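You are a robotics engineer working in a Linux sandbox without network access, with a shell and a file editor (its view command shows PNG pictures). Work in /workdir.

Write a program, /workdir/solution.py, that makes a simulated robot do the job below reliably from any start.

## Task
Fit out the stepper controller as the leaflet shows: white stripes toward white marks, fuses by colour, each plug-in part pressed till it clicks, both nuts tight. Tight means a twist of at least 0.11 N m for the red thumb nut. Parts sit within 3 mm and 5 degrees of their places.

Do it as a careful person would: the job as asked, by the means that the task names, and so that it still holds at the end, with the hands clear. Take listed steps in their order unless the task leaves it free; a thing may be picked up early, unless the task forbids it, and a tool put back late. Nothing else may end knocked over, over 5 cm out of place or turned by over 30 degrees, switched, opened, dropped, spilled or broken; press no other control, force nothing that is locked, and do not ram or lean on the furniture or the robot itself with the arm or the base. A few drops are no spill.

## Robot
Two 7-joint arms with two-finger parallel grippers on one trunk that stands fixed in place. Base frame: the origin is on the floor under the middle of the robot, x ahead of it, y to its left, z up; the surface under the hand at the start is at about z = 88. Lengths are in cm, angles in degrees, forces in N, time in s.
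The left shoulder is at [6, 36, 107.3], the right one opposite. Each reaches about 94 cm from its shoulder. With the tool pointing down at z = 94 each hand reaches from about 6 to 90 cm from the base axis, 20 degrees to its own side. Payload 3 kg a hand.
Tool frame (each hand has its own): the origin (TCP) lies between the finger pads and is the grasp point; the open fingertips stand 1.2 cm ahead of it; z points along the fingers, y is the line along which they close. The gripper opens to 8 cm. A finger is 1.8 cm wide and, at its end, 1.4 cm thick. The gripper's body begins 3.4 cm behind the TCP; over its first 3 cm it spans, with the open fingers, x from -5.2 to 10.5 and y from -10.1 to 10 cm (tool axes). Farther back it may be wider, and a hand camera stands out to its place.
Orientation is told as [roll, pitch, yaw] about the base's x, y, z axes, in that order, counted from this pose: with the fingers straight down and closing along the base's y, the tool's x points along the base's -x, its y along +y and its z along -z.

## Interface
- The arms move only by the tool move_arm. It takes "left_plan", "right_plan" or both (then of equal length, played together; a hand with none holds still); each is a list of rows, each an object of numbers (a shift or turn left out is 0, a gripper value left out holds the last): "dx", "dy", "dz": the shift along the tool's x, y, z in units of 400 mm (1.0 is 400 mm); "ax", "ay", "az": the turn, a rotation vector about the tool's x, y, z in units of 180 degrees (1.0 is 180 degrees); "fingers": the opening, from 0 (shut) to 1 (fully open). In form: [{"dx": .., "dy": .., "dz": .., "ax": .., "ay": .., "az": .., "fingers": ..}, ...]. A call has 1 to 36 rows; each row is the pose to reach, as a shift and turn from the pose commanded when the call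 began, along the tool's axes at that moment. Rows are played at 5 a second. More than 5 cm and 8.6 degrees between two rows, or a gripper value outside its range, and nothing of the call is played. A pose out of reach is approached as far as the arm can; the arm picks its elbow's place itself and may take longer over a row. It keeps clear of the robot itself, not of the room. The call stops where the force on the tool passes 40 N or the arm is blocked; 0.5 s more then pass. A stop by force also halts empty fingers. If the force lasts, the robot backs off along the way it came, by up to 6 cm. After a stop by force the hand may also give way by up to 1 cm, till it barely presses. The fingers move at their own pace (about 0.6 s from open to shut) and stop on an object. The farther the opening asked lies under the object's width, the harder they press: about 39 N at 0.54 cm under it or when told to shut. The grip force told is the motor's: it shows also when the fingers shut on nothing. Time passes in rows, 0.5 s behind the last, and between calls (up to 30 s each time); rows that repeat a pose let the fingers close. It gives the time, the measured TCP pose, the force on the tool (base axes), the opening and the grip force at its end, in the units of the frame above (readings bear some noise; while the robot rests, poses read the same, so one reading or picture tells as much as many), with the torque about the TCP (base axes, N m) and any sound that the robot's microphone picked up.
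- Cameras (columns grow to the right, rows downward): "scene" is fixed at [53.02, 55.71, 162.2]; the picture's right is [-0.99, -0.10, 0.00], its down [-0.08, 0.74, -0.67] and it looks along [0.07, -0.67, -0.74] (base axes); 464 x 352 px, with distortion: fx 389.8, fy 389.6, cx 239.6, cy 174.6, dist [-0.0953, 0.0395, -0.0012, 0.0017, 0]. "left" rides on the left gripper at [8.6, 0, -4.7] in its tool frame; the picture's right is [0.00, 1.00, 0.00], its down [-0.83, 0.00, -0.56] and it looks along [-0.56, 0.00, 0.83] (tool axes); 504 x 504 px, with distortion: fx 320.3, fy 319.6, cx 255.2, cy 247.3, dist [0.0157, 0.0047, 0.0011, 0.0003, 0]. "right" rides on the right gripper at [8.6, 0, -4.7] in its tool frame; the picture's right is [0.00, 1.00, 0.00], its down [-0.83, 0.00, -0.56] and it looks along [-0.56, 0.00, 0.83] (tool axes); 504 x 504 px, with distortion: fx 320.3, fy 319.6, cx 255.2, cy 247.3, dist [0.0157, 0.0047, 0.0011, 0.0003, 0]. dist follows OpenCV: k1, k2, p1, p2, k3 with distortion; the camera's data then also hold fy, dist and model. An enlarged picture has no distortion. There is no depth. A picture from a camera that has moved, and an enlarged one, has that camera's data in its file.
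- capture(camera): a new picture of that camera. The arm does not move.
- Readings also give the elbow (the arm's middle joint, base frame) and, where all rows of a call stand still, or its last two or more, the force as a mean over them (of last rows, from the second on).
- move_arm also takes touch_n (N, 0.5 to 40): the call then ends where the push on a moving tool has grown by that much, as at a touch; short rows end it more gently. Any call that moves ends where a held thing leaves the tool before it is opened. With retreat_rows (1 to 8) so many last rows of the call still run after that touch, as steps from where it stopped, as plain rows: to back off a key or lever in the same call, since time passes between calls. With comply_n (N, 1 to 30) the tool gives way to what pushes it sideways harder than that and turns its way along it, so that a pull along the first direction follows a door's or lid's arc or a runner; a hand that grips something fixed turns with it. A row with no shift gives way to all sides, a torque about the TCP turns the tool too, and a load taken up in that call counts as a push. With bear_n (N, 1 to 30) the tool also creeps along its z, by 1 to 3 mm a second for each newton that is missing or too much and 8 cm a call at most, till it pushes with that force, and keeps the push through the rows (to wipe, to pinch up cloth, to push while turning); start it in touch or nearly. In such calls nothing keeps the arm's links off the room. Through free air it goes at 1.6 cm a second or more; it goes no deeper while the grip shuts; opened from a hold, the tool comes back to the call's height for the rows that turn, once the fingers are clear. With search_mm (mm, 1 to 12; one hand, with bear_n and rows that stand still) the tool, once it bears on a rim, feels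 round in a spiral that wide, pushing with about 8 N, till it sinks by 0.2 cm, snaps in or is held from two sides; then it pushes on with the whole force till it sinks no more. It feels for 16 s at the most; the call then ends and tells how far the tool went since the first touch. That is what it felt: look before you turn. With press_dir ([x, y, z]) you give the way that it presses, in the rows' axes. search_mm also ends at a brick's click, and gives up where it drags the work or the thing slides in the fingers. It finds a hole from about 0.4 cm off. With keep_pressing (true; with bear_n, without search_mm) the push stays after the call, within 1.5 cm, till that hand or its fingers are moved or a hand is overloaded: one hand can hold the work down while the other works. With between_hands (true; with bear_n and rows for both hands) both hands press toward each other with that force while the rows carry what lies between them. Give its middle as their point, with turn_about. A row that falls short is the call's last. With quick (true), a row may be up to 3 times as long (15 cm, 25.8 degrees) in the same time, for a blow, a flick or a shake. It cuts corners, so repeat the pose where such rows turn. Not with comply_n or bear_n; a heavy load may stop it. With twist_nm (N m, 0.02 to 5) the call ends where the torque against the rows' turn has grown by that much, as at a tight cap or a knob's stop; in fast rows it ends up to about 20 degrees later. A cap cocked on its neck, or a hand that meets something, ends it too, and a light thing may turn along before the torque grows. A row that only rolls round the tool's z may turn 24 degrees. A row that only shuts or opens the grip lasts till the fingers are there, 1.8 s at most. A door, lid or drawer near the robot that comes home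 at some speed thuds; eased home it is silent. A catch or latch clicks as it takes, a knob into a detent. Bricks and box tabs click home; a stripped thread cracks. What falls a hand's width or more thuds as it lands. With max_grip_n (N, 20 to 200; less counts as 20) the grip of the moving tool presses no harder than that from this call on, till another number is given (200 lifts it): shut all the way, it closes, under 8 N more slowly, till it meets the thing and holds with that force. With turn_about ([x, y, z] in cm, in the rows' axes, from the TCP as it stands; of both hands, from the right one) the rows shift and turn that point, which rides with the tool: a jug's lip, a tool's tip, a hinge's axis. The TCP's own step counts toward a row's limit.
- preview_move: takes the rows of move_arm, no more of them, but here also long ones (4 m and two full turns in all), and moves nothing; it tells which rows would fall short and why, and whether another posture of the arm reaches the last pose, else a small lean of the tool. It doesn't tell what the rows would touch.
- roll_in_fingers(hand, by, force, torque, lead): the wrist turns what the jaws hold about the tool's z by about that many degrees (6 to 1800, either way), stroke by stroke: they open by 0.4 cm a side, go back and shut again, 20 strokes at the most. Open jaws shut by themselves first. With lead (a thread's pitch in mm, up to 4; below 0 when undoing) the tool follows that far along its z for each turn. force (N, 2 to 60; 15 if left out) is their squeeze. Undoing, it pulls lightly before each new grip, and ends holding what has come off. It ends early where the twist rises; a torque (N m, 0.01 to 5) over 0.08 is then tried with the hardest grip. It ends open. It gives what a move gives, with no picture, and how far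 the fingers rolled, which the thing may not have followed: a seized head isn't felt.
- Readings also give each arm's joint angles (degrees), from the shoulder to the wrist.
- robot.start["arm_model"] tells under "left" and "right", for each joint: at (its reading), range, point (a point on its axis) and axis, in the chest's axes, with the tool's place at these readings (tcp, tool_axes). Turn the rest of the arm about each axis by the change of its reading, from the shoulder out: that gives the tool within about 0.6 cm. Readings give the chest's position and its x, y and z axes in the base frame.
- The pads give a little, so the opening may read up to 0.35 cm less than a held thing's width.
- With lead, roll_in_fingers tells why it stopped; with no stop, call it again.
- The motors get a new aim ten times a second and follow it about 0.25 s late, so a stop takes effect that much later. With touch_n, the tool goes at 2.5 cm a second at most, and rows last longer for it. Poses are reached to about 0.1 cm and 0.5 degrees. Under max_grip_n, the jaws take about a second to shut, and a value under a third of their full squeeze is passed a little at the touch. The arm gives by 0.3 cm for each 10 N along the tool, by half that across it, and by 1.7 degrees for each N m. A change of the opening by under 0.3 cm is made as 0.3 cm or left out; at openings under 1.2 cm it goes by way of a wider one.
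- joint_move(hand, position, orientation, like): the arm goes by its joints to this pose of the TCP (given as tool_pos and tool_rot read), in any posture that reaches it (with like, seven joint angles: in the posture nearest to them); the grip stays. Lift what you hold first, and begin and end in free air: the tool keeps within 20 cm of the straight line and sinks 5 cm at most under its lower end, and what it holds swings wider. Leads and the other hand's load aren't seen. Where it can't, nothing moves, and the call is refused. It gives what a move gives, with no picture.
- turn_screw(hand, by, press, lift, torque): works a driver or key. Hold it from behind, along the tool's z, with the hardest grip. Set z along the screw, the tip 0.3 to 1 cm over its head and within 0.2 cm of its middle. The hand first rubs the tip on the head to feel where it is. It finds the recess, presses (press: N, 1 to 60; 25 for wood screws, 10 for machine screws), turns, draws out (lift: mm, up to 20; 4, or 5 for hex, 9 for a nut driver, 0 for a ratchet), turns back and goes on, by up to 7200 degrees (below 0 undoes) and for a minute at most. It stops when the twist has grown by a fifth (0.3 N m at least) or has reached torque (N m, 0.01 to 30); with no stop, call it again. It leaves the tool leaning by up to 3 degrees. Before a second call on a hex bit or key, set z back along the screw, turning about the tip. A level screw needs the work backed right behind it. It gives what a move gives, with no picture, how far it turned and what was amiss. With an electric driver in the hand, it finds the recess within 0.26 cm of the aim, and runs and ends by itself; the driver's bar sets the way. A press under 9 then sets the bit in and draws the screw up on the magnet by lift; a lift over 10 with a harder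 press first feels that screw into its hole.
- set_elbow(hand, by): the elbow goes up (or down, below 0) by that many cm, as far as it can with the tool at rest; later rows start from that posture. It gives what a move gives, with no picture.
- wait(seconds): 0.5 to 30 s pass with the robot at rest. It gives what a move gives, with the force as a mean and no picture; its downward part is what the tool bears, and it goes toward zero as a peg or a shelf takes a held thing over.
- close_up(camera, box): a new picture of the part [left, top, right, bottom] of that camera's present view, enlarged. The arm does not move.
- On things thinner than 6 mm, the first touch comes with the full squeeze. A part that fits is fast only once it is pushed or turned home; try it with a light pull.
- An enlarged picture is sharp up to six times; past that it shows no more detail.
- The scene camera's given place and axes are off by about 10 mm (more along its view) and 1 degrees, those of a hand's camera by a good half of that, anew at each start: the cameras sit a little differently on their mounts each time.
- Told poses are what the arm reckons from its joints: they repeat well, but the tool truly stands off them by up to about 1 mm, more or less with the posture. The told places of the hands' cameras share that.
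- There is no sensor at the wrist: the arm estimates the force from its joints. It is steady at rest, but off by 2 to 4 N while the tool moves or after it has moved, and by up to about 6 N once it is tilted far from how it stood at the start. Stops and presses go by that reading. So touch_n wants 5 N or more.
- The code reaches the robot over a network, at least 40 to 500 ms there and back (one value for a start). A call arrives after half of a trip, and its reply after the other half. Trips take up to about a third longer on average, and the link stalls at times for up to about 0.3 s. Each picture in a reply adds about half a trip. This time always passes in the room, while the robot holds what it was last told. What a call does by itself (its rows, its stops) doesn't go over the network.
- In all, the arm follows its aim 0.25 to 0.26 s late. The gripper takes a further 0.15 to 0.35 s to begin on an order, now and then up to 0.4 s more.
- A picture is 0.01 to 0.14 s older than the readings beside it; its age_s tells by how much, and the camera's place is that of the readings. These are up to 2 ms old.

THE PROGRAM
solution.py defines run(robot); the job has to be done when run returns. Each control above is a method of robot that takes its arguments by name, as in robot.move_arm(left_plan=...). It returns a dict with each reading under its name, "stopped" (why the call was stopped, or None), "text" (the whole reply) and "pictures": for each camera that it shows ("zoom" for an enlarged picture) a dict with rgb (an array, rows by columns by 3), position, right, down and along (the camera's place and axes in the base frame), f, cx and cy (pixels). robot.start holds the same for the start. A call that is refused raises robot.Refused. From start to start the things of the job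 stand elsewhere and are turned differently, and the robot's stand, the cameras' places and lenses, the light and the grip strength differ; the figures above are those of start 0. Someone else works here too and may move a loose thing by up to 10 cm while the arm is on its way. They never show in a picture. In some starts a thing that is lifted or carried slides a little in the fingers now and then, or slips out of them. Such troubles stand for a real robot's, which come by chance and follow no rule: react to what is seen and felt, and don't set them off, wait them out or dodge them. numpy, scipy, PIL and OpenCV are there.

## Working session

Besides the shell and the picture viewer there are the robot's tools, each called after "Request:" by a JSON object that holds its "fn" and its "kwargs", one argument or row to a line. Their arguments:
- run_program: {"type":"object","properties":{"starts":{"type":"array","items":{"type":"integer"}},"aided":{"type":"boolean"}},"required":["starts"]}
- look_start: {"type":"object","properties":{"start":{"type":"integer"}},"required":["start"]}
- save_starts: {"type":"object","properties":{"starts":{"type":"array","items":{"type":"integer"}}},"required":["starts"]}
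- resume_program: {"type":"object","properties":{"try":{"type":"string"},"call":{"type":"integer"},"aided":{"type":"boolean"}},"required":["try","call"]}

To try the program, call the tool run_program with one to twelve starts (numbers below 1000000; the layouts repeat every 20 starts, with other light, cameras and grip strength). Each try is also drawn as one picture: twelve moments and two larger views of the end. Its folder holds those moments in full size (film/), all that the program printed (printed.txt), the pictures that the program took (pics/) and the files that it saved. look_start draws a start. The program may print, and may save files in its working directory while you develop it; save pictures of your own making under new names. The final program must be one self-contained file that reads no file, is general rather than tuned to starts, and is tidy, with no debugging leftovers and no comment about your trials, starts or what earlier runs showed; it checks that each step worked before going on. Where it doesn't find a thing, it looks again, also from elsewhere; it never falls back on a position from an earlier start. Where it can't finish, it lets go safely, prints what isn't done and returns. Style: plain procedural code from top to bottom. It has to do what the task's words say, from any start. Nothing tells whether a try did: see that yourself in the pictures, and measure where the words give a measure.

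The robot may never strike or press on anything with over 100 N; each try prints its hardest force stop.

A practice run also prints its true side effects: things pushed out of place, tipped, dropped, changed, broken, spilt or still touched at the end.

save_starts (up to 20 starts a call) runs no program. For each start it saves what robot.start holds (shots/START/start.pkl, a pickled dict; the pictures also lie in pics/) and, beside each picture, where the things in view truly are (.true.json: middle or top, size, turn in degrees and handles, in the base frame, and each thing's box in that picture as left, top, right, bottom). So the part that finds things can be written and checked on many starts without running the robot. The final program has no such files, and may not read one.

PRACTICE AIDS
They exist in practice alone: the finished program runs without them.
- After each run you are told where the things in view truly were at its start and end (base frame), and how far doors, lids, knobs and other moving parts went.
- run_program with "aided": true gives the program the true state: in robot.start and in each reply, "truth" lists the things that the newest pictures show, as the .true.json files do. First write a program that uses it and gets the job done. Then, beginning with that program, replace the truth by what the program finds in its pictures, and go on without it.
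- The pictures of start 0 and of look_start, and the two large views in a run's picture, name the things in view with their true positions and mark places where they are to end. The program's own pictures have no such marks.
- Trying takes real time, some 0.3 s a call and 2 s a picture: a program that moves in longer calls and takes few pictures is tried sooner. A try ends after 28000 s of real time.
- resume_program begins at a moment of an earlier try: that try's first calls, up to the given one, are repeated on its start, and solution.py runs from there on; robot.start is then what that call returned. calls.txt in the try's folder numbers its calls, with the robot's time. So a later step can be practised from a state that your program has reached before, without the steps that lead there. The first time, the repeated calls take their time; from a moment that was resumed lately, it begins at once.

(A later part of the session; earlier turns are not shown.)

```bash
cd /workdir; cat src/d_board.py src/e_search.py
```

```text
# ---------------------------------------------------------------- the board and the cameras

def on_level(view, pixels, height):
    """Where these pixels' rays meet a level plane."""
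    rays = np.c_[(pixels - view["centre"]) / view["f"], np.ones(len(pixels))] @ view["camera"][:3, :3].T
    eye = view["camera"][:3, 3]
    return eye + rays * ((height - eye[2]) / np.minimum(rays[:, 2], -0.05))[:, None]


def board_guesses(view, height):
    """Rough poses of the blue patches that are about as large as the circuit board."""
    blue = (cv2.blur(colour_map(view, "board"), (3, 3)) > 0.3).astype(np.uint8)
    guesses = []
    for rim in cv2.findContours(blue, cv2.RETR_EXTERNAL, cv2.CHAIN_APPROX_SIMPLE)[0]:
        points = on_level(view, rim[:, 0].astype(float), height)[:, :2].astype(np.float32)
        middle, (length, width), angle = cv2.minAreaRect(points)
        if length < width:
            length, width, angle = width, length, angle + 90
        if 13 < length < 25 and 8 < width < 16:
            guesses += [flat(*middle, height + rise, angle + turn + flip)
                        for rise in (-1.4, 0, 1.4) for turn in (-4, -2, 0, 2, 4) for flip in (0, 180)]
    return guesses


def find_board():
    """Looks over the bench from one place after another till the board is found."""
    park("left")
    for x, y, z in ((48, -2, 120), (44, -16, 122), (44, 10, 122), (56, -8, 120), (36, -2, 122)):
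        move("right", [drawn_in("right", flat(x, y, z) @ DOWN)])
        view = look("right", carry(aim("right") @ MOUNT, [0, -2, 36]), 24)
        guesses = board_guesses(view, 94.0)
        if guesses:
            rough = [pose for _, pose in slide(view, BOARD, guesses, 3.0, 0.2)[:3]]
            score, pose = refine(view, BOARD, rough, [0.2, 0.2, 0.4, 0.5, 0.5, 1])
            if score > 0.12:
                return flat(*pose[:3, 3], yaw_of(pose))
    raise Failed("the controller's board was not found")


def calibrate(hand):
    """Finds how this hand's camera sits on its mount, and the board's pose, from several views of the board."""
    park(other(hand))
    side, board = SIDE[hand], tray_of(hand)
    middle = carry(board, [-1, 0.5, 0])
    sights, whites = [], []
    for heading, lean, distance in ((0, (0, 0), 21), (0, (0, -22), 25), (45, (0, 0), 21), (-45, (0, 0), 21),
                                    (-90, (0, -18), 24), (-90, (0, 0), 21)):
        travel(hand, drawn_in(hand, camera_pose(yaw_of(board) + 90 + side * heading, lean, middle, distance)))
        view = look(hand, middle, 9)
        guesses = [raised(board, rise) @ flat(yaw=turn) for rise in (-1.5, -0.75, 0, 0.75, 1.5) for turn in (-1.5, 0, 1.5)]
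        rough = [pose for _, pose in slide(view, BOARD, guesses, 3.0, 0.15)[:2]]
        score, pose = refine(view, BOARD, rough, [0.15, 0.15, 0.3, 0.6, 0.6, 0.7])
        if score > 0.3:
            points = outline(view, BOARD, pose, 0.8)[0]
            sights.append((view, points, project(view, carry(pose, points))))
            whites.append(sample(view["rgb"], project(view, carry(pose, paintwork(view, BOARD, pose)["white"]))[None])[0])
    if len(sights) < 4:
        raise Failed(f"the {hand} camera could not be checked against the board")

    def misses(vector):
        pose = board @ flat(*vector[6:])
        return np.concatenate([(project({**view, "camera": view["told"] @ nudge(vector[:6])}, carry(pose, points))
                                - pixels).ravel() for view, points, pixels in sights])

    answer = least_squares(misses, np.zeros(10), loss="soft_l1").x
    white = np.median(np.vstack(whites), 0)
    state[hand]["gains"] = white.mean() / white
    state[hand]["mount"] = nudge(answer[:6])
    state[hand]["tray"] = board @ flat(*answer[6:])


# ---------------------------------------------------------------- finding the loose parts

def fitted_solids():
    """The parts that are on the board, in its frame."""
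    return [solid._replace(x=solid.x + x, y=solid.y + y, bottom=solid.bottom + z, top=solid.top + z)
            for kind, (x, y, z) in STEPS[:state["done"]] for solid in SHAPES[kind]]


def controller():
    return HOUSING + SOCKETS + STUDS + fitted_solids()


def fingers_of(hand):
    """The two fingers, as (pose, solids)."""
    half = opening(hand) / 2
    return (aim(hand), [Solid(0, side * (half + thick / 2 - 0.04), 2.0, thick, top, tip)
                        for side in (-1, 1) for thick, top, tip in ((1.6, -0.6, TIP), (2.7, -6, -0.6))])


def level_at(points):
    """The height of the board, the tray or the table under these points of the tray's frame."""
    levels = np.full(np.shape(points)[:-1], TABLE_Z)
    for frame, (solid,) in ((np.eye(4), TRAY), (state["drift"], HOUSING)):
        inside = abs(carry(inv(frame), points)[..., :2] - [solid.x, solid.y]) < [solid.width / 2, solid.depth / 2]
        levels = np.where(inside.all(-1), solid.top, levels)
    return levels


def place_of(kind, pose):
    """The point of the board, tray or table under a part's centre."""
    centre = carry(pose, centre_of(kind))
    return np.r_[centre[:2], level_at(centre)]


def loose_things(parts):
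    return [(pose, SHAPES[kind]) for kind, pose in parts]


def obstacles():
    """All that is known to be there, as (pose, solids) in the tray's frame."""
    return [(np.eye(4), TRAY + TABLE), (state["drift"], controller())] + loose_things(state["loose"])


def could_rest(kind, pose):
    """Whether a part at this pose has something under it and is not inside anything."""
    core = carry(pose, 0.4 * centre_of(kind) + 0.6 * skin(SHAPES[kind]))
    return gap(core, obstacles()) > 0 and core[:, 2].min() - place_of(kind, pose)[2] < 1.5


def showing(kind, pose):
    """A loose part's shape, less what its stand hides."""
    in_holder = "fuse" in kind and tilt_of(pose) < 20
    return SHAPES[kind][:1] if in_holder else SHAPES[kind]


def turned(kind, rest):
    """A resting pose at all the turns about the vertical that look different."""
    whole = 360 if 20 < tilt_of(rest) < 160 else PARTS[kind].period
    return [flat(yaw=turn) @ rest for turn in range(0, whole or 1, 3 if kind == "bridge" else 15)]


def spots(view, hand, kind, middle, reach, anyhow):
    """Places near the middle where a picture may show such a part, likeliest first.

    It is taken to stand on the tray, or with anyhow to lie any way up on the board, the tray or the table.
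    """
    line = np.arange(-reach, reach, 0.15)
    changes = np.array([(x, y, 0, 0, 0, 0) for x in line for y in line])
    places = changes[:, :3] + [*middle, 0]
    levels, found = level_at(places), []
    for level in set(levels) & ({0, TRAY_Z, TABLE_Z} if anyhow else {TRAY_Z}):
        anchor, best = tray_of(hand) @ flat(*middle, level), np.zeros(len(places))
        for rest in rests(kind)[:None if anyhow else 1]:
            for pose in turned(kind, rest):
                edges, colours = scores(view, showing(kind, pose), anchor @ pose, anchor, changes, 0.12)
                best = np.maximum(best, edges * (0.3 + 0.7 * colours) * (levels == level))
        peaks = (best == maximum_filter(best.reshape(len(line), -1), 17).ravel()) & (best > 0.25)
        found += [(best[k], (*places[k, :2], level)) for k in np.flatnonzero(peaks)]
    return [place for _, place in sorted(found, reverse=True)]


def match(view, hand, kind, place):
    """The best pose for a part that rests near this place, as (merit, pose in the tray's frame)."""
    tray = tray_of(hand)
    blockers = [fingers_of(hand), (board_of(hand), controller())]
    rough = [item for rest in rests(kind)
             for item in slide(view, showing(kind, rest), [tray @ flat(*place) @ pose for pose in turned(kind, rest)], 0.9)]
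    tries = []
    for _, pose in sorted(rough, key=lambda item: -item[0]):
        if len(tries) < 5 and all(abs(tilt_of(pose) - tilt_of(known)) > 10
                                  or turn_between(nearest_like(kind, pose, known), known) > 40 for known in tries):
            tries.append(pose)
    found = []
    for pose in tries:
        upright = tilt_of(pose) < 20
        turn = 1.5 if kind == "bridge" else 4 if PARTS[kind].period else 0
        spread = [0.08, 0.08, 0.003, 0, 0, turn] if upright else [0.08, 0.08, 0.02, 1.5, 1.5, 4]
        score, pose = refine(view, showing(kind, pose), [pose], spread, blockers)
        found.append((score if could_rest(kind, inv(tray) @ pose) else 0, inv(tray) @ pose))
    return max(found, key=lambda item: item[0] * (1 if tilt_of(item[1]) < 20 else 0.85))


def missing(kind):
    """Whether a part of this kind is still to be fitted whose place is not known."""
    return sum(name == kind for name, _ in STEPS[state["done"]:]) > sum(name == kind for name, _ in state["loose"])


def is_known(point, room):
    """Whether a known part, loose or fitted, has its centre this near to a point."""
    parts = state["loose"] + [(kind, state["drift"] @ flat(*seat)) for kind, seat in STEPS[:state["done"]]]
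    return any(norm(carry(pose, centre_of(kind))[:2] - point[:2]) < room for kind, pose in parts)


def note_parts(view, hand, kinds, middle, reach, anyhow):
    """Adds what a picture shows of the missing kinds around the middle to the known loose parts."""
    for kind in filter(missing, kinds):
        places = [place for place in spots(view, hand, kind, middle, reach, anyhow)
                  if not is_known(place, 1.2) and all(norm(place - empty) > 1.2 for empty in state["empty"])]
        matches = [match(view, hand, kind, place) for place in places[:4]]
        for score, pose in sorted(matches, key=lambda item: -item[0]):
            if score > 0.33 and missing(kind) and could_rest(kind, pose) and (anyhow or tilt_of(pose) < 20):
                state["loose"].append((kind, pose))


def scan(station, heading, tiles, kinds, anyhow):
    """Takes a hand's camera over a station on the tray and looks at the tiles around it, one by one."""
    hand = "left" if carry(tray_of("left"), [*station, 0])[1] > 0 else "right"
    tray = tray_of(hand)
    park(other(hand))
    middle = carry(tray, [*station, TRAY_Z + 1])
    travel(hand, drawn_in(hand, camera_pose(yaw_of(tray) + 90 - heading * SIDE[hand], (0, 8), middle, 25)), 8)
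    if "bridge" in kinds and missing("bridge"):
        note_parts(look(hand, middle, 14), hand, ["bridge"], station, 10, anyhow)
    small = [kind for kind in kinds if kind != "bridge"]
    for tile in np.add(station, tiles):
        if any(map(missing, small)):
            note_parts(look(hand, carry(tray, [*tile, TRAY_Z + 1]), 7), hand, small, tile, 5.3, anyhow)


def survey(kinds, first=(0, 0), anyhow=True):
    """Looks over the tray, beginning near the given place, till no part of these kinds is missing.

    With anyhow it goes on to look from other sides and over the table around the tray.
    """
    near = [(x, y) for x in (-4.8, 4.8) for y in (-4.8, 4.8)]
    wide = [(x, y) for x in (0, -9.6, 9.6) for y in (0, -9.6, 9.6)]
    rounds = [(0, near), (70, wide), (-40, wide)] if anyhow else [(0, near)]
    for heading, tiles in rounds:
        for station in sorted([(19.3, 3.3), (-19.3, 3.3), (0, 3.3)], key=lambda place: norm(np.subtract(place, first))):
            if any(map(missing, kinds)):
                scan(station, heading, tiles, kinds, anyhow)
```

```bash
cd /workdir; cat src/f_planning.py src/z_job.py
```

```text
# ---------------------------------------------------------------- choosing a hand and a hold

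# tool: the tool's pose in the part's frame. grade: what the hold is good for.
Hold = namedtuple("Hold", "cost tool width grade")
Grasp = namedtuple("Grasp", "cost hand hold start")
Plan = namedtuple("Plan", "hand hold start end seats")
SHIFTING, TURNING, SEATING = range(3)


@lru_cache(None)
def hand_points(width):
    """Points on the hand's skin, with the jaws this far apart, in the tool's frame."""
    body = [Solid(0, 0, 4.8, 20.4, -9, -3.4), Solid(-3.85, 0, 2.9, 3.6, -9, -4.2), Solid(6.5, 0, 8.2, 4.6, -8, -3.4)]
    return skin(body + [Solid(0, side * (width + thick) / 2, 1.9, thick, top, tip) for side in (-1, 1)
                        for thick, top, tip in ((1.5, -0.6, TIP), (2.0, -1.4, -0.6), (2.55, -3.4, -1.4))])


def top_holds(kind, turn):
    """The ways to hold a standing part by its top, with the jaws at this turn from its y."""
    part = PARTS[kind]
    x, y, z = part.hold
    found = []
    for lean in (0,) if kind == "nut" else (0, -5, 5, -10, 10):
        for shift in (0, -0.35, 0.35) if part.period else (0,):
            tips = flat(x, y, z + 0.9 * np.sin(np.radians(abs(lean))), turn) @ DOWN @ nudge([shift, 0, 0, 0, lean, 0])
            found.append(Hold(abs(lean) / 8 + 2 * abs(shift), tips @ flat(z=-TIP), part.widths[turn // 90 % 2],
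                              SEATING if turn % 180 == 0 or kind == "bridge" else TURNING))
    return found


def side_holds(kind, turn, pose):
    """The ways to hold from above a part that has fallen over, with the jaws at this turn from its y."""
    jaws = (pose @ flat(yaw=turn))[:3, 1]
    if abs(jaws[2]) > 0.2:
        return []
    points = carry(pose, skin(SHAPES[kind]))
    down = jaws[2] * jaws - [0, 0, 1]
    frame = np.eye(4)
    frame[:3, :3] = np.stack([np.cross(jaws, down / norm(down)), jaws, down / norm(down)], 1)
    found = []
    for lean in (0, -9, -17, 15):
        for shift in (0, -0.4, 0.4, 0.8):
            tool = frame @ nudge([shift, 0, 0, 0, lean, 0])
            tool[:3, 3] += carry(pose, [0, 0, PARTS[kind].hold[2] + 0.75])
            tips = points[:, 2].min() + 0.14 + 0.95 * abs(tool[2, 0]) + 2.8 * abs(jaws[2])
            tool = tool @ flat(z=(tips - tool[2, 3]) / tool[2, 2] - TIP)
            found.append(Hold(1 + abs(lean) / 15 + abs(shift), inv(pose) @ tool, np.ptp(points @ jaws), TURNING))
    return found


def rough_holds(kind, pose):
    """The ways to hold a part from above at any heading; it may turn as the jaws close."""
    points, centre = carry(pose, skin(SHAPES[kind])), carry(pose, centre_of(kind))
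    lowest = points[:, 2].min() + 0.15
    found = []
    for heading in range(0, 360, 20):
        for tips in {lowest, max(lowest, centre[2] - 0.2)}:
            for shift in (0, -0.6, 0.6):
                tool = flat(*centre[:2], tips + TIP, heading) @ DOWN @ flat(shift)
                width = 2 * abs((points - centre) @ tool[:3, 1]).max()
                found.append(Hold(3 + width + abs(shift), inv(pose) @ tool, width, SHIFTING))
    return [hold for hold in found if hold.width < 5]


def strain(hand, hold, pose):
    """What it costs this hand to hold a part that is at this pose in the tray's frame; infinite if it cannot."""
    tool = raised(tray_of(hand) @ pose @ hold.tool, 4.5 if pose[2, 3] < 0 else 5.3 - pose[2, 3])
    if not reachable(hand, tool):
        return np.inf
    if lean_of(tool) > STEEP:
        return lean_of(tool) / 30 + 20 / max(abs(tool[1, 3] - SHOULDERS[hand][1]), 1)
    return max(0, stretch(hand, tool) - 68.5) / 2 + stretch(hand, tool) / 50


def has_room(hold, pose, seats=False):
    """Whether the hand is clear of everything when it holds a part at this pose, and when it opens there."""
    points = carry(pose @ hold.tool, hand_points(round(hold.width + (0 if seats else 1.4), 2)))
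    return gap(points, obstacles()) > (-0.05 if seats else 0.1)


def grasps(kind, start, grade):
    """The ways to take a part from this pose with a hold of at least this grade."""
    options = [(hold, start) for hold in rough_holds(kind, start)] if grade == SHIFTING else []
    for pose in likes(kind, start):
        for turn in range(0, 360, 90 if PARTS[kind].period else 180):
            options += [(hold, pose) for hold in (top_holds(kind, turn) if tilt_of(pose) < 20 else side_holds(kind, turn, pose))]
    for hold, pose in options:
        found = [Grasp(hold.cost + strain(hand, hold, pose), hand, hold, pose) for hand in SIDE if hold.grade >= grade]
        if any(grasp.cost < np.inf for grasp in found) and has_room(hold, pose):
            yield from (grasp for grasp in found if grasp.cost < np.inf)


def carries(options, ends, seats=False):
    """The ways to bring a part from one of these grasps to one of these poses, cheapest first."""
    found = []
    for cost, hand, hold, start in options:
        for end in ends:
            swing = abs(wrapped(yaw_of(end @ hold.tool) - yaw_of(start @ hold.tool))) / 400
            found.append((cost + strain(hand, hold, end) + swing, Plan(hand, hold, start, end, seats)))
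    for cost, plan in sorted(found, key=lambda item: item[0]):
        if cost < np.inf and has_room(plan.hold, plan.end, seats):
            yield plan


def free_places(kind, poses, room):
    """Those of the poses in which a part has this much room around it."""
    taken = [(state["drift"], controller())] + loose_things(state["loose"] + state["stands"])
    return [pose for pose in poses if gap(carry(raised(pose, 0.15), skin(SHAPES[kind])), taken) > room]


def stands_for(kind):
    """The empty holders or supports that take a part of this kind."""
    return [pose for name, pose in state["stands"]
            if PARTS[name].stand == PARTS[kind].stand and not is_known(pose[:2, 3], 1.0)]


def on_tray(kind, rest, start):
    """Poses on bare tray for a part that rests this way, the nearest to the start first."""
    if PARTS[kind].stand and tilt_of(rest) < 20:
        return stands_for(kind)
    places = [flat(side * x, y, TRAY_Z) for side in (-1, 1) for x in (15, 18.5, 22, 25.5) for y in (-2.5, 1.5, 5.5, 9.5)]
    poses = [place @ flat(yaw=turn) @ rest for place in sorted(places, key=lambda place: apart(place, start))
             for turn in range(0, 360 if PARTS[kind].period or 20 < tilt_of(rest) < 160 else 1, 90)]
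    return free_places(kind, poses, 1.2)


def on_ledge(kind, rest):
    """Poses on the bare strips at the board's front, where a level hand can put a part down and a hand take it again."""
    poses = [state["drift"] @ flat(x, y, 0, turn) @ rest
             for y in (-2.3, -5.25, -5.45) for x in (-4.4, -1.4) for turn in range(0, 360, 90)]
    return [pose for pose in free_places(kind, poses, 0.1) if any(grasps(kind, pose, SHIFTING))]


def next_poses(kind, rest, seat):
    """Where a part that rests this way goes next: to its seat if it stands, else a quarter turn nearer to standing."""
    if tilt_of(rest) < 20:
        return [pose for pose in likes(kind, seat) if tilt_of(pose) < 20 and abs(wrapped(yaw_of(pose), 180)) < 10]
    if tilt_of(rest) > 140:
        return [pose for side in rests(kind) if 80 < tilt_of(side) < 120 for pose in on_ledge(kind, side)]
    if PARTS[kind].stand:
        return [pose for stand in stands_for(kind) for pose in likes(kind, stand)]
    return on_ledge(kind, flat())


def choose(kind, start, seat):
    """A carry that brings a part on, or else takes it to a place on the tray from where there is one."""
    rest = min(rests(kind), key=lambda rest: min(norm(rest[2, :3] - pose[2, :3]) for pose in likes(kind, start)))
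    ends, grade = next_poses(kind, rest, seat), SEATING if tilt_of(rest) < 20 else TURNING
    if abs(tilt_of(rest) - tilt_of(start)) < 8:
        for plan in carries(grasps(kind, start, grade), ends, grade == SEATING):
            return plan
    options = list(grasps(kind, start, SHIFTING))
    for place in on_tray(kind, rest, start):
        plan = next(carries(options, likes(kind, place)), None)
        if plan and any(carries(grasps(kind, place, grade), ends, grade == SEATING)):
            return plan
    raise Failed(f"no hand can bring the {kind} to its place")


# ---------------------------------------------------------------- the job

def begin(robot):
    state.clear()
    state.update(robot=robot, reply=robot.start, drift=np.eye(4), done=0, loose=[], stands=[], empty=[])
    for hand in SIDE:
        state[hand] = {"aim": reading(hand), "offset": np.eye(4), "mount": np.eye(4), "gains": np.ones(3), "held": None}


def prepare():
    state["right"]["tray"] = find_board()
    calibrate("right")
    state["left"]["tray"] = tray_of("right")
    calibrate("left")
    survey(list(PARTS), anyhow=False)
    state["stands"] = [(kind, pose) for kind, pose in state["loose"] if PARTS[kind].stand and tilt_of(pose) < 20]


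def work():
    for kind, seat in STEPS[state["done"]:]:
        if not fit_part(kind, flat(*seat)):
            raise Failed("the nut did not come tight")
        state["done"] += 1


def run(robot):
    begin(robot)
    try:
        prepare()
        work()
    except Failed as trouble:
        print("Stopped:", trouble)
        print("Not done:", ", ".join(kind for kind, _ in STEPS[state["done"]:]))
    for hand in SIDE:
        if holding(hand):
            move(hand, [raised(aim(hand), -15)], touch_n=7)
            let_go(hand)
        park(hand)
```

```bash
cd /workdir; cat src/g_handling.py; cat tmp/hooks.py tmp/x_drop.py
```

```text
# ---------------------------------------------------------------- taking and carrying

def holding(hand):
    return state[hand]["held"] is not None and opening(hand) > 0.2


def take(kind, plan):
    """Looks at a part from close by and grips it."""
    hand, hold = plan.hand, plan.hold
    tray = tray_of(hand)
    park(other(hand))
    travel(hand, raised(tray @ plan.start @ hold.tool, 4.5), hold.width + 1.2)
    middle = carry(tray @ plan.start, np.add(centre_of(kind), [PARTS[kind].hold[0] / 2, 0, 0]))
    score, seen = match(look(hand, middle, 9 if kind == "bridge" else 3), hand, kind, place_of(kind, plan.start))
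    seen = nearest_like(kind, seen, plan.start)
    agrees = apart(seen, plan.start) < 0.6 and turn_between(seen, plan.start) < 16
    if score < (0.2 if agrees else 0.33):
        state["empty"].append(place_of(kind, plan.start))
        raise Failed(f"the {kind} is not where it was seen")
    if not agrees:
        state["loose"].append((kind, seen))
        raise Failed(f"the {kind} has moved")
    tool = tray @ seen @ hold.tool
    if not (move(hand, [raised(tool, 2.5)]) and move(hand, [tool], touch_n=8)):
        raise Failed(f"the fingers met something on their way down to the {kind}")
    least = hold.width - 0.32 if hold.grade == SEATING else hold.width / 2.5
    if not least < grip(hand, 0) < hold.width + 0.2:
        if opening(hand) < 0.15:
            state["empty"].append(place_of(kind, seen))
        let_go(hand, 1.2)
        raise Failed(f"the {kind} was not between the fingers as it should be")
    state[hand]["held"] = inv(hold.tool)


def lift_over(points, things):
    """How far the points have to be raised to pass over the things that they are near."""
    lift = TRAY_Z + 3.4 - points[:, 2].min()
    for pose, solids in things:
        local = carry(inv(pose), points)
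        for solid in solids:
            lift = max(lift, solid.top + 0.7 - local[beside(local, solid) < 1.0, 2].min(initial=99))
    return lift


def bring(hand, kind, pose):
    """Carries the held part to a pose, no higher than the things on its way make needful."""
    goal = pose @ inv(state[hand]["held"])
    if max(lean_of(aim(hand)), lean_of(goal)) > STEEP:
        return travel(hand, goal, pace=2.5)
    points = np.vstack([hand_points(opening(hand)), carry(state[hand]["held"], skin(SHAPES[kind]))])
    things = [(state["drift"], controller())] + [item for item in loose_things(state["loose"]) if tilt_of(item[0]) < 20]
    route = [aim(hand)] + between(hand, aim(hand), goal, 1.6)
    heights = maximum_filter([step[2, 3] + lift_over(carry(inv(tray_of(hand)) @ step, points), things) for step in route], 3)
    heights[[0, -1]] = np.maximum(heights[[0, -1]], [route[0][2, 3], goal[2, 3]])
    count = np.arange(len(route))
    heights = (heights - 1.3 * abs(count - count[:, None])).max(1)
    route = [drawn_in(hand, raised(step, height - step[2, 3])) for step, height in zip(route, heights)]
    if not move(hand, [route[0], *route, goal], pace=2.5):
        raise Failed(f"the {hand} hand did not get the {kind} to where it was sent")


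def see_held(view, hand, kind):
    """Finds how the part sits between the fingers now: as it was taken, or slid."""
    solids, tool, fingers = SHAPES[kind], view["tool"], [fingers_of(hand)]
    expected = tool @ state[hand]["held"]
    level = flat(*tool[:3, 3], yaw_of(tool))
    firm = climb(view, solids, expected, np.array([0, 0.07, 0, 0, 0, 0]), fingers, level)
    firm = fit(view, solids, firm, [0.025, 0.1, 0.015, 0.1, 0.1, 0.4], fingers, level, expected)
    slid = climb(view, solids, firm, np.array([0.12, 0.02, 0.25, 0.3, 4, 0.3]), fingers, level)
    slid = fit(view, solids, slid, [0.1, 0.1, 0.3, 0.2, 4, 0.4], fingers, level, expected)
    merits = [merit(view, solids, pose, fingers) for pose in (firm, slid)]
    state[hand]["held"] = inv(tool) @ (slid if merits[1] > 1.2 * merits[0] + 0.05 else firm)
    return merits, firm, slid


def see_board(view, hand, kind, seat):
    """Finds the board's pose near a seat: it is not fixed to the tray."""
    board, parts = board_of(hand), fitted_solids()
    solids = BOARD + [solid for solid in parts if solid.colour in ("green", "white", "orange", *FUSES)]
    blockers = [fingers_of(hand), (view["tool"] @ state[hand]["held"], SHAPES[kind]), (board, parts)]
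    pose = slide(view, solids, [board], 0.8, 0.08, blockers)[0][1]
    pose = climb(view, solids, pose, np.array([0.05, 0.05, 0.03, 0.1, 0.1, 0.8]), blockers, board @ seat)
    blockers[-1] = (pose, parts)
    pose = fit(view, solids, pose, [0.3, 0.3, 0.05, 0.1, 0.1, 1], blockers, board @ seat, board)
    score = merit(view, solids, pose, blockers)
    if score < 0.1:
        return score, board
    state["drift"] = flat(*(inv(tray_of(hand)) @ pose)[:2, 3], 0, yaw_of(pose) - yaw_of(tray_of(hand)))
    return score, pose


def line_up(hand, kind, seat):
    """Brings the held part over its seat, looks at both, and gives the tool's pose for the seated part."""
    height = 5.2 if kind in ON_STUDS else 3.0
    bring(hand, kind, raised(board_of(hand) @ seat, height - seat[2, 3]))
    view = look(hand, carry(board_of(hand) @ seat, [0, 0, height - 1.2 - seat[2, 3]]), 9 if kind == "bridge" else 5.5)
    see_held(view, hand, kind)
    return see_board(view, hand, kind, seat)[1] @ seat @ inv(state[hand]["held"])


def bear(hand, force, shifts, slant=0.0, **options):
    """Pushes down with this force for a row at each shift (x, y).

    A slant toward the shoulder makes up for the way the arm gives.
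    """
    toward = SHOULDERS[hand][:2] - aim(hand)[:2, 3]
    way = np.r_[slant * toward / norm(toward), -1]
    move(hand, [flat(*shift) @ aim(hand) for shift in shifts], bear_n=force,
         press_dir=(aim(hand)[:3, :3].T @ way / norm(way)).tolist(), **options)
    if not holding(hand):
        raise Failed("the part left the fingers")


def height_over(hand, goal):
    return measured(hand)[2, 3] - goal[2, 3]


def back_off(hand):
    """Lifts the tool in one long row, since after a push its commanded pose lies below the true one."""
    move(hand, [raised(aim(hand), 3.5)])
    state[hand]["aim"] = measured(hand)


def let_go(hand, extra=0.6):
    state[hand]["held"] = None
    grip(hand, opening(hand) + extra)
    back_off(hand)


def settle(hand, goal, least):
    """Lowers the held part till it rests, and feels for its hole if it rests this high or more over the goal."""
    move(hand, [raised(goal, least / 2)], touch_n=7)
    bear(hand, 5, STILL * int(np.clip(6 + 6 * height_over(hand, goal), 8, 36)))
    if height_over(hand, goal) > least:
        bear(hand, 10, STILL * 3, search_mm=3)
    return height_over(hand, goal) < least


def set_down(hand, kind, place):
    """Puts the held part down at a pose in the tray's frame."""
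    pose = tray_of(hand) @ place
    bring(hand, kind, raised(pose, 1.5))
    see_held(look(hand, carry(raised(pose, 1.5), centre_of(kind)), 9 if kind == "bridge" else 3), hand, kind)
    goal = pose @ inv(state[hand]["held"])
    move(hand, [raised(goal, 1.2)])
    settle(hand, goal, 0.35)
    let_go(hand, 0.8)
    state["loose"].append((kind, place))


# ---------------------------------------------------------------- fitting

def lower(hand, goal, height):
    """Brings the held part straight down to this height over its seat, or till it touches."""
    if not move(hand, [raised(goal, min(height + 1.0, height_over(hand, goal)))], pace=2.5):
        raise Failed("the part did not get to its place")
    move(hand, [raised(goal, height)], touch_n=7)


def press_home(hand, kind, goal):
    """Leads a plug into its socket and presses it. Tells whether it clicked."""
    lower(hand, goal, PARTS[kind].entry + 0.2)
    for force, slant in ((6, 0), (18, 0.13), (30, 0.13)):
        bear(hand, force, STILL * 7, slant)
        if heard("snap"):
            return True
    if height_over(hand, goal) > 0.3:
        bear(hand, 30, STILL * 3, search_mm=2.5)
        if not heard("snap"):
            bear(hand, 30, STILL * 7, 0.13)
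    if not heard("snap") and height_over(hand, goal) < 0.6:
        move(hand, [raised(aim(hand), -0.9)], pace=0.1)
    return heard("snap")


def thread_on(hand, kind, goal):
    """Lowers a part over the studs. Tells whether it came to rest on its seat, or a nut on its thread."""
    lower(hand, goal, PARTS[kind].entry + 0.3)
    if not settle(hand, goal, NUT_TRAVEL + 0.35 if kind == "nut" else 0.3):
        return False
    if kind == "bridge":
        bear(hand, 6, [(0.1 * np.cos(angle), 0.1 * np.sin(angle)) for angle in np.arange(0, 13, 0.6)] + STILL * 3)
    return True


def tighten(hand, goal):
    """Turns the nut that rests on a stud down its thread. Tells whether it came tight at the thread's end."""
    nut = goal @ state[hand]["held"]
    level = flat(*nut[:3, 3], yaw_of(goal)) @ flat(z=PARTS["nut"].hold[2] + TIP) @ DOWN
    rise, rolled = height_over(hand, goal), 0
    let_go(hand, 0.8)
    move(hand, [raised(level, rise + 1.5), raised(level, rise)], pace=1.0)
    for _ in range(7):
        reply = call("roll_in_fingers", hand=hand, by=1800, force=15, torque=NUT_TWIST, lead=10 * NUT_PITCH)
        state[hand]["aim"] = measured(hand)
        rolled += reply["fingers rolled"]
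        if "twist" in reply["text"] and rolled / 360 * NUT_PITCH > NUT_TRAVEL:
            return True
    return False


def install(hand, kind, seat):
    """Puts the held part in its seat, with a new look before each try, and lets go of it there."""
    for _ in range(4):
        goal = line_up(hand, kind, seat)
        if (thread_on if kind in ON_STUDS else press_home)(hand, kind, goal):
            tight = kind != "nut" or tighten(hand, goal)
            let_go(hand)
            return tight
        back_off(hand)
    raise Failed(f"the {kind} did not go home")


def fit_part(kind, seat):
    """Fetches one part and fits it. A part that is lost on the way is looked for, and stood up if need be."""
    last, state["empty"] = (0, 0), []
    for _ in range(14):
        survey([kind], last)
        choices = [k for k, (name, _) in enumerate(state["loose"]) if name == kind]
        if not choices and not state["empty"]:
            raise Failed(f"no {kind} was found")
        if not choices:
            state["empty"] = []
            continue
        nearest = min(choices, key=lambda k: apart(state["loose"][k][1], seat) - 10 * state["loose"][k][1][2, 3])
        plan = choose(kind, state["loose"].pop(nearest)[1], state["drift"] @ seat)
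        try:
            take(kind, plan)
            if plan.seats:
                return install(plan.hand, kind, inv(state["drift"]) @ plan.end)
            set_down(plan.hand, kind, plan.end)
        except Failed as trouble:
            print("Trying again:", trouble)
            last = carry(inv(tray_of(plan.hand)), aim(plan.hand)[:3, 3])[:2]
            if holding(plan.hand):
                set_down(plan.hand, kind, plan.start)
            state[plan.hand]["held"] = None
    raise Failed(f"the {kind} could not be fitted")




import pickle as _pk, time as _tm, os as _os
np.set_printoptions(precision=2,suppress=True,linewidth=200)
import builtins as _b
def print(*a,**k):
    with open('log.txt','a') as f: _b.print(*a,**k,file=f)
_T0=_tm.time(); _N=[0]; _C=[0]
def _wrap(name,post=None,pre=None):
    f=globals()[name]
    def g(*a,**k):
        if pre: pre(*a,**k)
        r=f(*a,**k)
        if post: post(r,*a,**k)
        return r
    globals()[name]=g
def _st(): return {k:x for k,x in state.items() if k not in('robot','reply')}
def _look_post(v,hand,*a,**k):
    _N[0]+=1; _C[0]+=1; v['id']=_N[0]
    cv2.imwrite(f'v{_N[0]:03d}.png',v['rgb'][:,:,::-1].clip(0,255).astype(np.uint8))
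    _pk.dump(dict(view={k:v[k] for k in('told','camera','f','centre','size','tool')},hand=hand,width=opening(hand),state=_st()),open(f'v{_N[0]:03d}.pkl','wb'))
    print(f'[v{_N[0]:03d}]',end=' ')
_wrap('look',_look_post)
_G=[]
def _lu(r,*a): _G[:]=[r]
_wrap('line_up',_lu)
def _call_post(r,control,**k):
    _C[0]+=1
    h=k.get('hand') or ('left' if 'left_plan' in k else 'right')
    extra=[l[:150] for l in r['text'].split('\n') if not l.startswith(('left','right','chest','clock','stops so far','stopped in'))]
    if control!='move_arm' or (_os.path.exists('/workdir/tmp/VERBOSE') and _C[0]<75 and _G) or extra or r['stopped'] or state.get('verbose') or 'bear_n' in k:
        p=carry(inv(tray_of(h)),measured(h)[:3,3]) if 'tray' in state[h] else r[h+'_tool_pos']
        print('   ',f'c{_C[0]}',control[:4],h[0],' '.join(f'{a}={b}' for a,b in k.items() if 'plan' not in a and a not in('hand','press_dir')),p,(f'h={height_over(h,_G[0]):.2f}' if _G else ''),'F',r[h+'_contact_force'],'Tz',r[h+'_ft_torque'][2],'w',r[h+'_gripper_width'],'|',str(r['stopped'] or '').split(';')[0][:130],*extra)
_wrap('call',_call_post)
def _u(p): u=unfold(p); return f'({u[0]:.2f},{u[1]:.2f},{u[2]:.2f}|{u[3]:.1f},{u[4]:.1f},{u[5]:.1f})'+(f't{tilt_of(p):.0f}' if tilt_of(p)>15 else '')
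_wrap('match',lambda r,v,h,kind,seed:print(f'm {kind} {r[0]:.2f}',_u(r[1])) if r[0]>.15 else None)
_wrap('calibrate',lambda r,h:print('  CAL',h,_u(state[h]['mount']),_u(tray_of(h)),f't={_tm.time()-_T0:.0f}'))
_wrap('choose',lambda r,kind,*a:print('  plan',r.hand,'hold',_u(r.hold.tool@DOWN),'g',r.hold.grade,f'w{r.hold.width:.2f}','from',_u(r.start),f'L{lean_of(r.start@r.hold.tool):.0f}','to',_u(r.end),f'L{lean_of(r.end@r.hold.tool):.0f}'))
_H={}
def _held_post(r,v,h,kind):
    t=v['tool']; lv=flat(*t[:3,3],yaw_of(t)); e=t@_H['h']
    print('held',*[f'{m:.2f} '+_u(inv(lv)@p@inv(e)@lv) for m,p in zip(r[0],r[1:])],'SLID' if r[0][1]>1.2*r[0][0]+.05 else '',end=' ')
_wrap('see_held',_held_post,lambda v,h,kind:_H.update(h=state[h]['held']))
_wrap('see_board',lambda r,v,h,*a:print(f'board {r[0]:.2f}',_u(inv(tray_of(h))@r[1])))
def _fp(kind,seat):
    print(f'== {kind} {seat[:2,3]} call {_C[0]} t={_tm.time()-_T0:.0f}'); _pk.dump(_st(),open(f'c{_C[0]}.pkl','wb'))
_wrap('fit_part',None,_fp)

_mv=move
def move(hand,*a,**k):
    r=_mv(hand,*a,**k)
    if 'left the tool' in str(state['reply']['stopped']):
        print('SLIP'); look(hand,carry(aim(hand)@MOUNT,[0,0,20]),30); robot_=state['robot']; robot_.capture(camera='scene'); _C[0]+=1
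    return r

if _os.path.exists('/workdir/tmp/NOROLL'):
    def tighten(hand,goal): return True

import traceback as _tb
_R=[None]; _DROP=[None]
_bring=bring
def bring(hand,kind,pose):
    if _DROP[0] is None: return _bring(hand,kind,pose)
    share,_DROP[0]=_DROP[0],None
    global move
    real=move
    def fake(h,way,**k):
        poses=[aim(h)]
        for w in way: poses+=between(h,poses[-1],w,2.5)
        n=max(2,int(share*len(poses)))
        real(h,poses[1:n],pace=2.6)
        real(h,poses[n:n+1] or poses[-1:],8,pace=2.6)
        real(h,[aim(h)],0)
        p=carry(inv(tray_of(h)),aim(h)[:3,3])
        print('DROP',kind,f'{share:.2f}',p,[l for l in state['reply']['text'].split('\n') if 'heard' in l])
        return False
    move=fake
    try: _bring(hand,kind,pose)
    finally: move=real
def work():
    _R[0]=np.random.default_rng(int(np.asarray(state['robot'].start['pictures']['scene']['rgb']).sum())+_SEED)
    chosen=_R[0].choice(20,_NDROP,replace=False)
    for n,(kind,seat) in enumerate(STEPS):
        if n<state['done']: continue
        _DROP[0]=_R[0].uniform(0.15,0.95) if n in chosen else None
        try:
            if not fit_part(kind,flat(*seat)): print('Not done: nut loose')
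        except Failed as e:
            print('Not done:',e)
            for h in SIDE:
                if holding(h): move(h,[raised(aim(h),-15)],touch_n=7); let_go(h)
        except Exception: print(_tb.format_exc())
        state['done']+=1
_SEED,_NDROP=0,4
```

```bash
cd /workdir; ls runs | tr '\n' ' '; echo; grep -l "SLIP" runs/*/log.txt | tr '\n' ' '; echo; grep -h -B1 "SLIP" runs/0{0,1}*/log.txt runs/02{0,1}*/log.txt 2>/dev/null | cut -c1-220 | head -50
```

```text
002_start1 003_start0 004_start0 005_start0 006_start0 007_start0 008_start0 008_start11 008_start6 008_start9 009_start0 010_start0 011_start0 011_start11 012_start11 013_start0 013_start11 014_start2 014_start3 015_start2 015_start4 016_start2 017_start21 017_start25 017_start26 017_start27 017_start28 017_start29 017_start30 017_start32 018_start33 018_start34 018_start35 018_start36 018_start37 018_start38 018_start39 018_start40 018_start42 018_start43 018_start44 018_start51 019_start44 020_start44 021_start33 021_start44 021_start51 022_start60 022_start61 022_start62 022_start63 022_start64 022_start65 022_start66 022_start67 
runs/018_start37/log.txt runs/018_start43/log.txt runs/022_start64/log.txt runs/022_start66/log.txt runs/022_start67/log.txt 
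    c271 move r  [7.99 0.28 8.19] h=5.75 F [0.0, 0.2, 0.2] Tz 0.09 w 0.0 | stopped in row 12 (right hand): the held thing left the tool
SLIP
--
    c145 move l  [-1.84 -0.62  7.48] h=5.08 F [1.4, -0.8, 0.6] Tz 0.03 w 0.0 | stopped in row 14 (left hand): the held thing left the tool
SLIP
--
    c361 move r  [22.   -0.16  7.01] h=2.17 F [-1.8, 2.1, -1.6] Tz -0.04 w 0.0 | stopped in row 13 (right hand): the held thing left the tool heard: thud
SLIP
```

```bash
cd /workdir; cat tmp/dev.py tmp/mos.py tmp/sum.py tmp/blk.py; grep -h "DROP" runs/022*/log.txt | cut -c1-150; nproc
```

```text
import pickle,glob,sys,time,os
for _f in sorted(glob.glob('/workdir/src/[a-y]_*.py')): exec(compile(open(_f).read(),_f,'exec'))
np.set_printoptions(precision=3,suppress=True,linewidth=170)
def draw(view,items,k=1,im=None,blockers=()):
    if im is None: im=cv2.resize((255*(view['rgb'][:,:,::-1]/255.)**0.8).astype(np.uint8),None,fx=k,fy=k,interpolation=cv2.INTER_CUBIC)
    for so,M in items:
        P,_=outline(view,so,M,max(0.05,4/k/pixels_per_cm(view,M)),blockers)
        for u in (project(view,carry(M,P))+.5)*k-.5: cv2.circle(im,tuple(np.round(u).astype(int)),0 if k<2 else 1,(255,0,255),-1)
    return im
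def grid(ims,n,out='/workdir/tmp/m.png',sz=None):
    ims=[cv2.resize(i,(sz,sz),interpolation=cv2.INTER_AREA) if sz else i for i in ims]
    while len(ims)%n: ims.append(np.zeros_like(ims[0]))
    cv2.imwrite(out,np.vstack([np.hstack(ims[i:i+n]) for i in range(0,len(ims),n)]))
def loadview(run,i):
    d=glob.glob(f'/workdir/runs/{run}*')[0] if not str(run).startswith('/') else run
    s=pickle.load(open(f'{d}/v{i:03d}.pkl','rb')); v=s['view']; rgb=cv2.imread(f'{d}/v{i:03d}.png')[:,:,::-1].astype(np.float32)
    v.update(rgb=rgb,tones=cv2.GaussianBlur(np.log(rgb+40)*100,(0,0),1.0),maps={},hand=s['hand'],width=s['width'],id=i); state.clear(); state.update(s['state']); state.setdefault('empty',[]); state.setdefault('stands',[]); state.setdefault('done',len(state.get('fitted',[]))); state[s['hand']]['aim']=v['tool']; state['reply']={s['hand']+'_gripper_width':s['width']}; return v
def crop(v,p,half,sz=450,items=(),bl=()):
    c=project(v,p); s=half*pixels_per_cm(v,flat(*p)); k=sz/2/s
    M=np.array([[k,0,sz/2-k*c[0]],[0,k,sz/2-k*c[1]]])
    im=cv2.warpAffine((255*(v['rgb'][:,:,::-1]/255.)**0.7).astype(np.uint8),M,(sz,sz),flags=cv2.INTER_CUBIC)
    for so,P in items:
        pts,_=outline(v,so,P,half/25,bl)
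        for u in project(v,carry(P,pts))@M[:,:2].T+M[:,2]: cv2.circle(im,tuple(np.round(u).astype(int)),1,(255,0,255),-1)
    return im
import sys,cv2,numpy as np,glob
out=sys.argv[1]; n=int(sys.argv[2]); sz=int(sys.argv[3]); fs=sys.argv[4:]
flip=False
if fs[0]=='flip': flip=True; fs=fs[1:]
ims=[]
for f in fs:
    im=cv2.imread(f)
    if flip: im=im[::-1,::-1].copy()
    im=cv2.resize(im,(sz,sz*im.shape[0]//im.shape[1]),interpolation=cv2.INTER_AREA if sz<im.shape[1] else cv2.INTER_CUBIC)
    o=np.zeros((sz,sz,3),np.uint8); o[:im.shape[0]]=im[:sz]
    cv2.putText(o,f.split('/')[-1][:-4],(4,16),0,0.5,(0,255,255),1); ims.append(o)
while len(ims)%n: ims.append(np.zeros_like(ims[0]))
cv2.imwrite(out,np.vstack([np.hstack(ims[i:i+n]) for i in range(0,len(ims),n)]))
import sys,re,glob
for d in sorted(sum([glob.glob('/workdir/runs/'+a+'*') for a in sys.argv[1:]],[])):
    t=open((glob.glob(d+'/log.txt')+[d+'/printed.txt'])[0]).read(); print('####',d.split('/')[-1], 'end t',re.findall(r't=(\d+)',t)[-1:])
    line=[]
    for blk in t.split('== ')[1:]:
        name=blk.split(' [')[0]; s=name[:3] if 'fuse' not in name else name[0]+'fu'
        pl=re.findall(r'plan (\w)',blk); s+=':'+''.join(pl)
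        for l in blk.split('\n'):
            if 'held ' in l and 'board' in l or ' held 0' in l:
                m=re.search(r'held ([\d.]+) \(([^|]*)\|[^)]*\) ([\d.]+) \(([^|]*)\|([^)]*)\) (SLID)?',l)
                if m and m[6]: s+=f' SLID({m[1]}>{m[3]} {m[4]} p{m[5].split(",")[1]})'
                elif m and float(m[1])<.3: s+=f' lowheld({m[1]})'
                b=re.search(r'board ([\d.]+)',l)
                if b and float(b[1])<.2: s+=f' lowboard({b[1]})'
            m=re.search(r'bear_n=(\d+)( search)?.* h=([-\d.]+)',l)
            if m: s+=f" {m[1]}{'S' if m[2] else ''}:{m[3].replace('0.','.')}"
            if 'roll ' in l: s+=' R'+re.search(r'rolled: ([-\d]+)',l)[1]+('T' if 'twist' in l else '')
            if '40 N' in l: s+=' 40N'
            if 'heard' in l: s+='!' if 'snap' in l else ' '+l[l.index('heard'):][:30]
            if 'SLIP' in l: s+=' SLIP'
            for k in('Trying again:','Not done','Traceback'):
                if k in l: s+=' <'+l[l.index(k):].replace('Trying again: ','')[:60]+'>'
        line.append(s)
    print(' | '.join(line))
import sys,re,glob
# print the log blocks that have a DROP / SLIP / trouble
lim=int(sys.argv[1])
for d in sorted(sum([glob.glob('/workdir/runs/'+a+'*') for a in sys.argv[2:]],[])):
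    t=open(d+'/log.txt').read(); print('####',d.split('/')[-1])
    for blk in t.split('== ')[1:]:
        if not re.search('DROP|SLIP|Trying|Not done|Traceback',blk): continue
        out=[]
        for l in blk.split('\n'):
            l=re.sub(r'(\[v\d+\] )+(\[v\d+\])',r'..\2',l)
            if l.startswith('    c'):
                m=re.match(r'\s+(c\d+) (\w+) (\w)(.*?) \[(.*?)\].*?F \[(.*?)\].*w ([\d.]+) \|(.*)',l)
                if not m[8].strip() or 'snap' in m[8] and 'stopped' not in m[8]: 
                    out.append(('!' if 'snap' in m[8] else '.')); continue
                out.append(f' <{m[1]}{m[4]} [{" ".join(m[5].split())}] {m[8].strip()[:70]}>'); continue
            if re.match(r"(\.\.)?(\[v\d+\] )?m \D+ 0\.[12]",l.strip()): continue
            l=re.sub(r'hold \([^)]*\)(t\d+)? ','',l); l=re.sub(r'held ([\d.]+) \([^)]*\) ([\d.]+) \([^)]*\)',r'held \1 \2',l)
            l=re.sub(r'(\d\.\d)\d(?=[,|])',r'\1',l); l=re.sub(r'\|([-\d]+)\.\d,([-\d]+)\.\d,([-\d]+)\.\d\)',r'|\1,\2,\3)',l)
            out.append('\n  '+l.strip())
        s=''.join(out); print('==',s[:lim].strip()+(' ...' if len(s)>lim else ''))
DROP terminal block 0.46 [-14.27   1.64   3.8 ] []
DROP driver 0.78 [ 2.25 -0.32  3.7 ] []
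DROP relay 0.78 [ 4.42 -3.18  5.18] []
DROP pillar 0.30 [-20.22   4.1    2.65] []
DROP terminal block 0.32 [-10.8    0.65   7.54] []
DROP terminal block 0.49 [-18.43   1.8    1.85] []
DROP driver 0.94 [-1.67  0.37  5.3 ] []
DROP relay 0.28 [16.7  -0.54  1.95] []
DROP knob 0.26 [25.75 -4.63  1.45] []
DROP driver 0.24 [-16.77  -4.48   1.95] []
DROP nut 0.54 [7.28 0.06 6.8 ] ['heard: thud']
DROP terminal block 0.75 [-5.89  3.51  6.4 ] []
DROP terminal block 0.90 [-6.58  4.12  4.6 ] []
DROP driver 0.75 [-9.54 -0.68  7.5 ] ['heard: thud']
DROP pillar 0.62 [-14.14   2.17   4.3 ] []
DROP terminal block 0.53 [-4.98  2.03  6.89] []
DROP driver 0.92 [5.12 0.51 5.3 ] []
DROP red fuse 0.42 [ 9.21 -4.69  5.12] []
DROP blue fuse 0.32 [16.72 -4.79  1.75] []
DROP terminal block 0.73 [-7.28  3.19  6.4 ] []
DROP knob 0.59 [16.93 -4.26  1.45] []
DROP driver 0.74 [ 0.85 -0.73  3.7 ] []
DROP yellow fuse 0.20 [13.43 -4.71  3.26] []
DROP terminal block 0.80 [-4.75  3.74  5.18] []
DROP driver 0.27 [-11.99  -4.13   3.8 ] []
DROP relay 0.60 [10.29 -2.53  6.4 ] []
DROP pillar 0.28 [21.43  4.46  2.65] []
DROP terminal block 0.76 [-9.51  3.48  4.6 ] []
DROP driver 0.69 [-0.58 -1.13  3.7 ] []
DROP driver 0.51 [-9.64 -2.55  6.4 ] []
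DROP red fuse 0.90 [-5.9  -4.04  3.8 ] []
2
```

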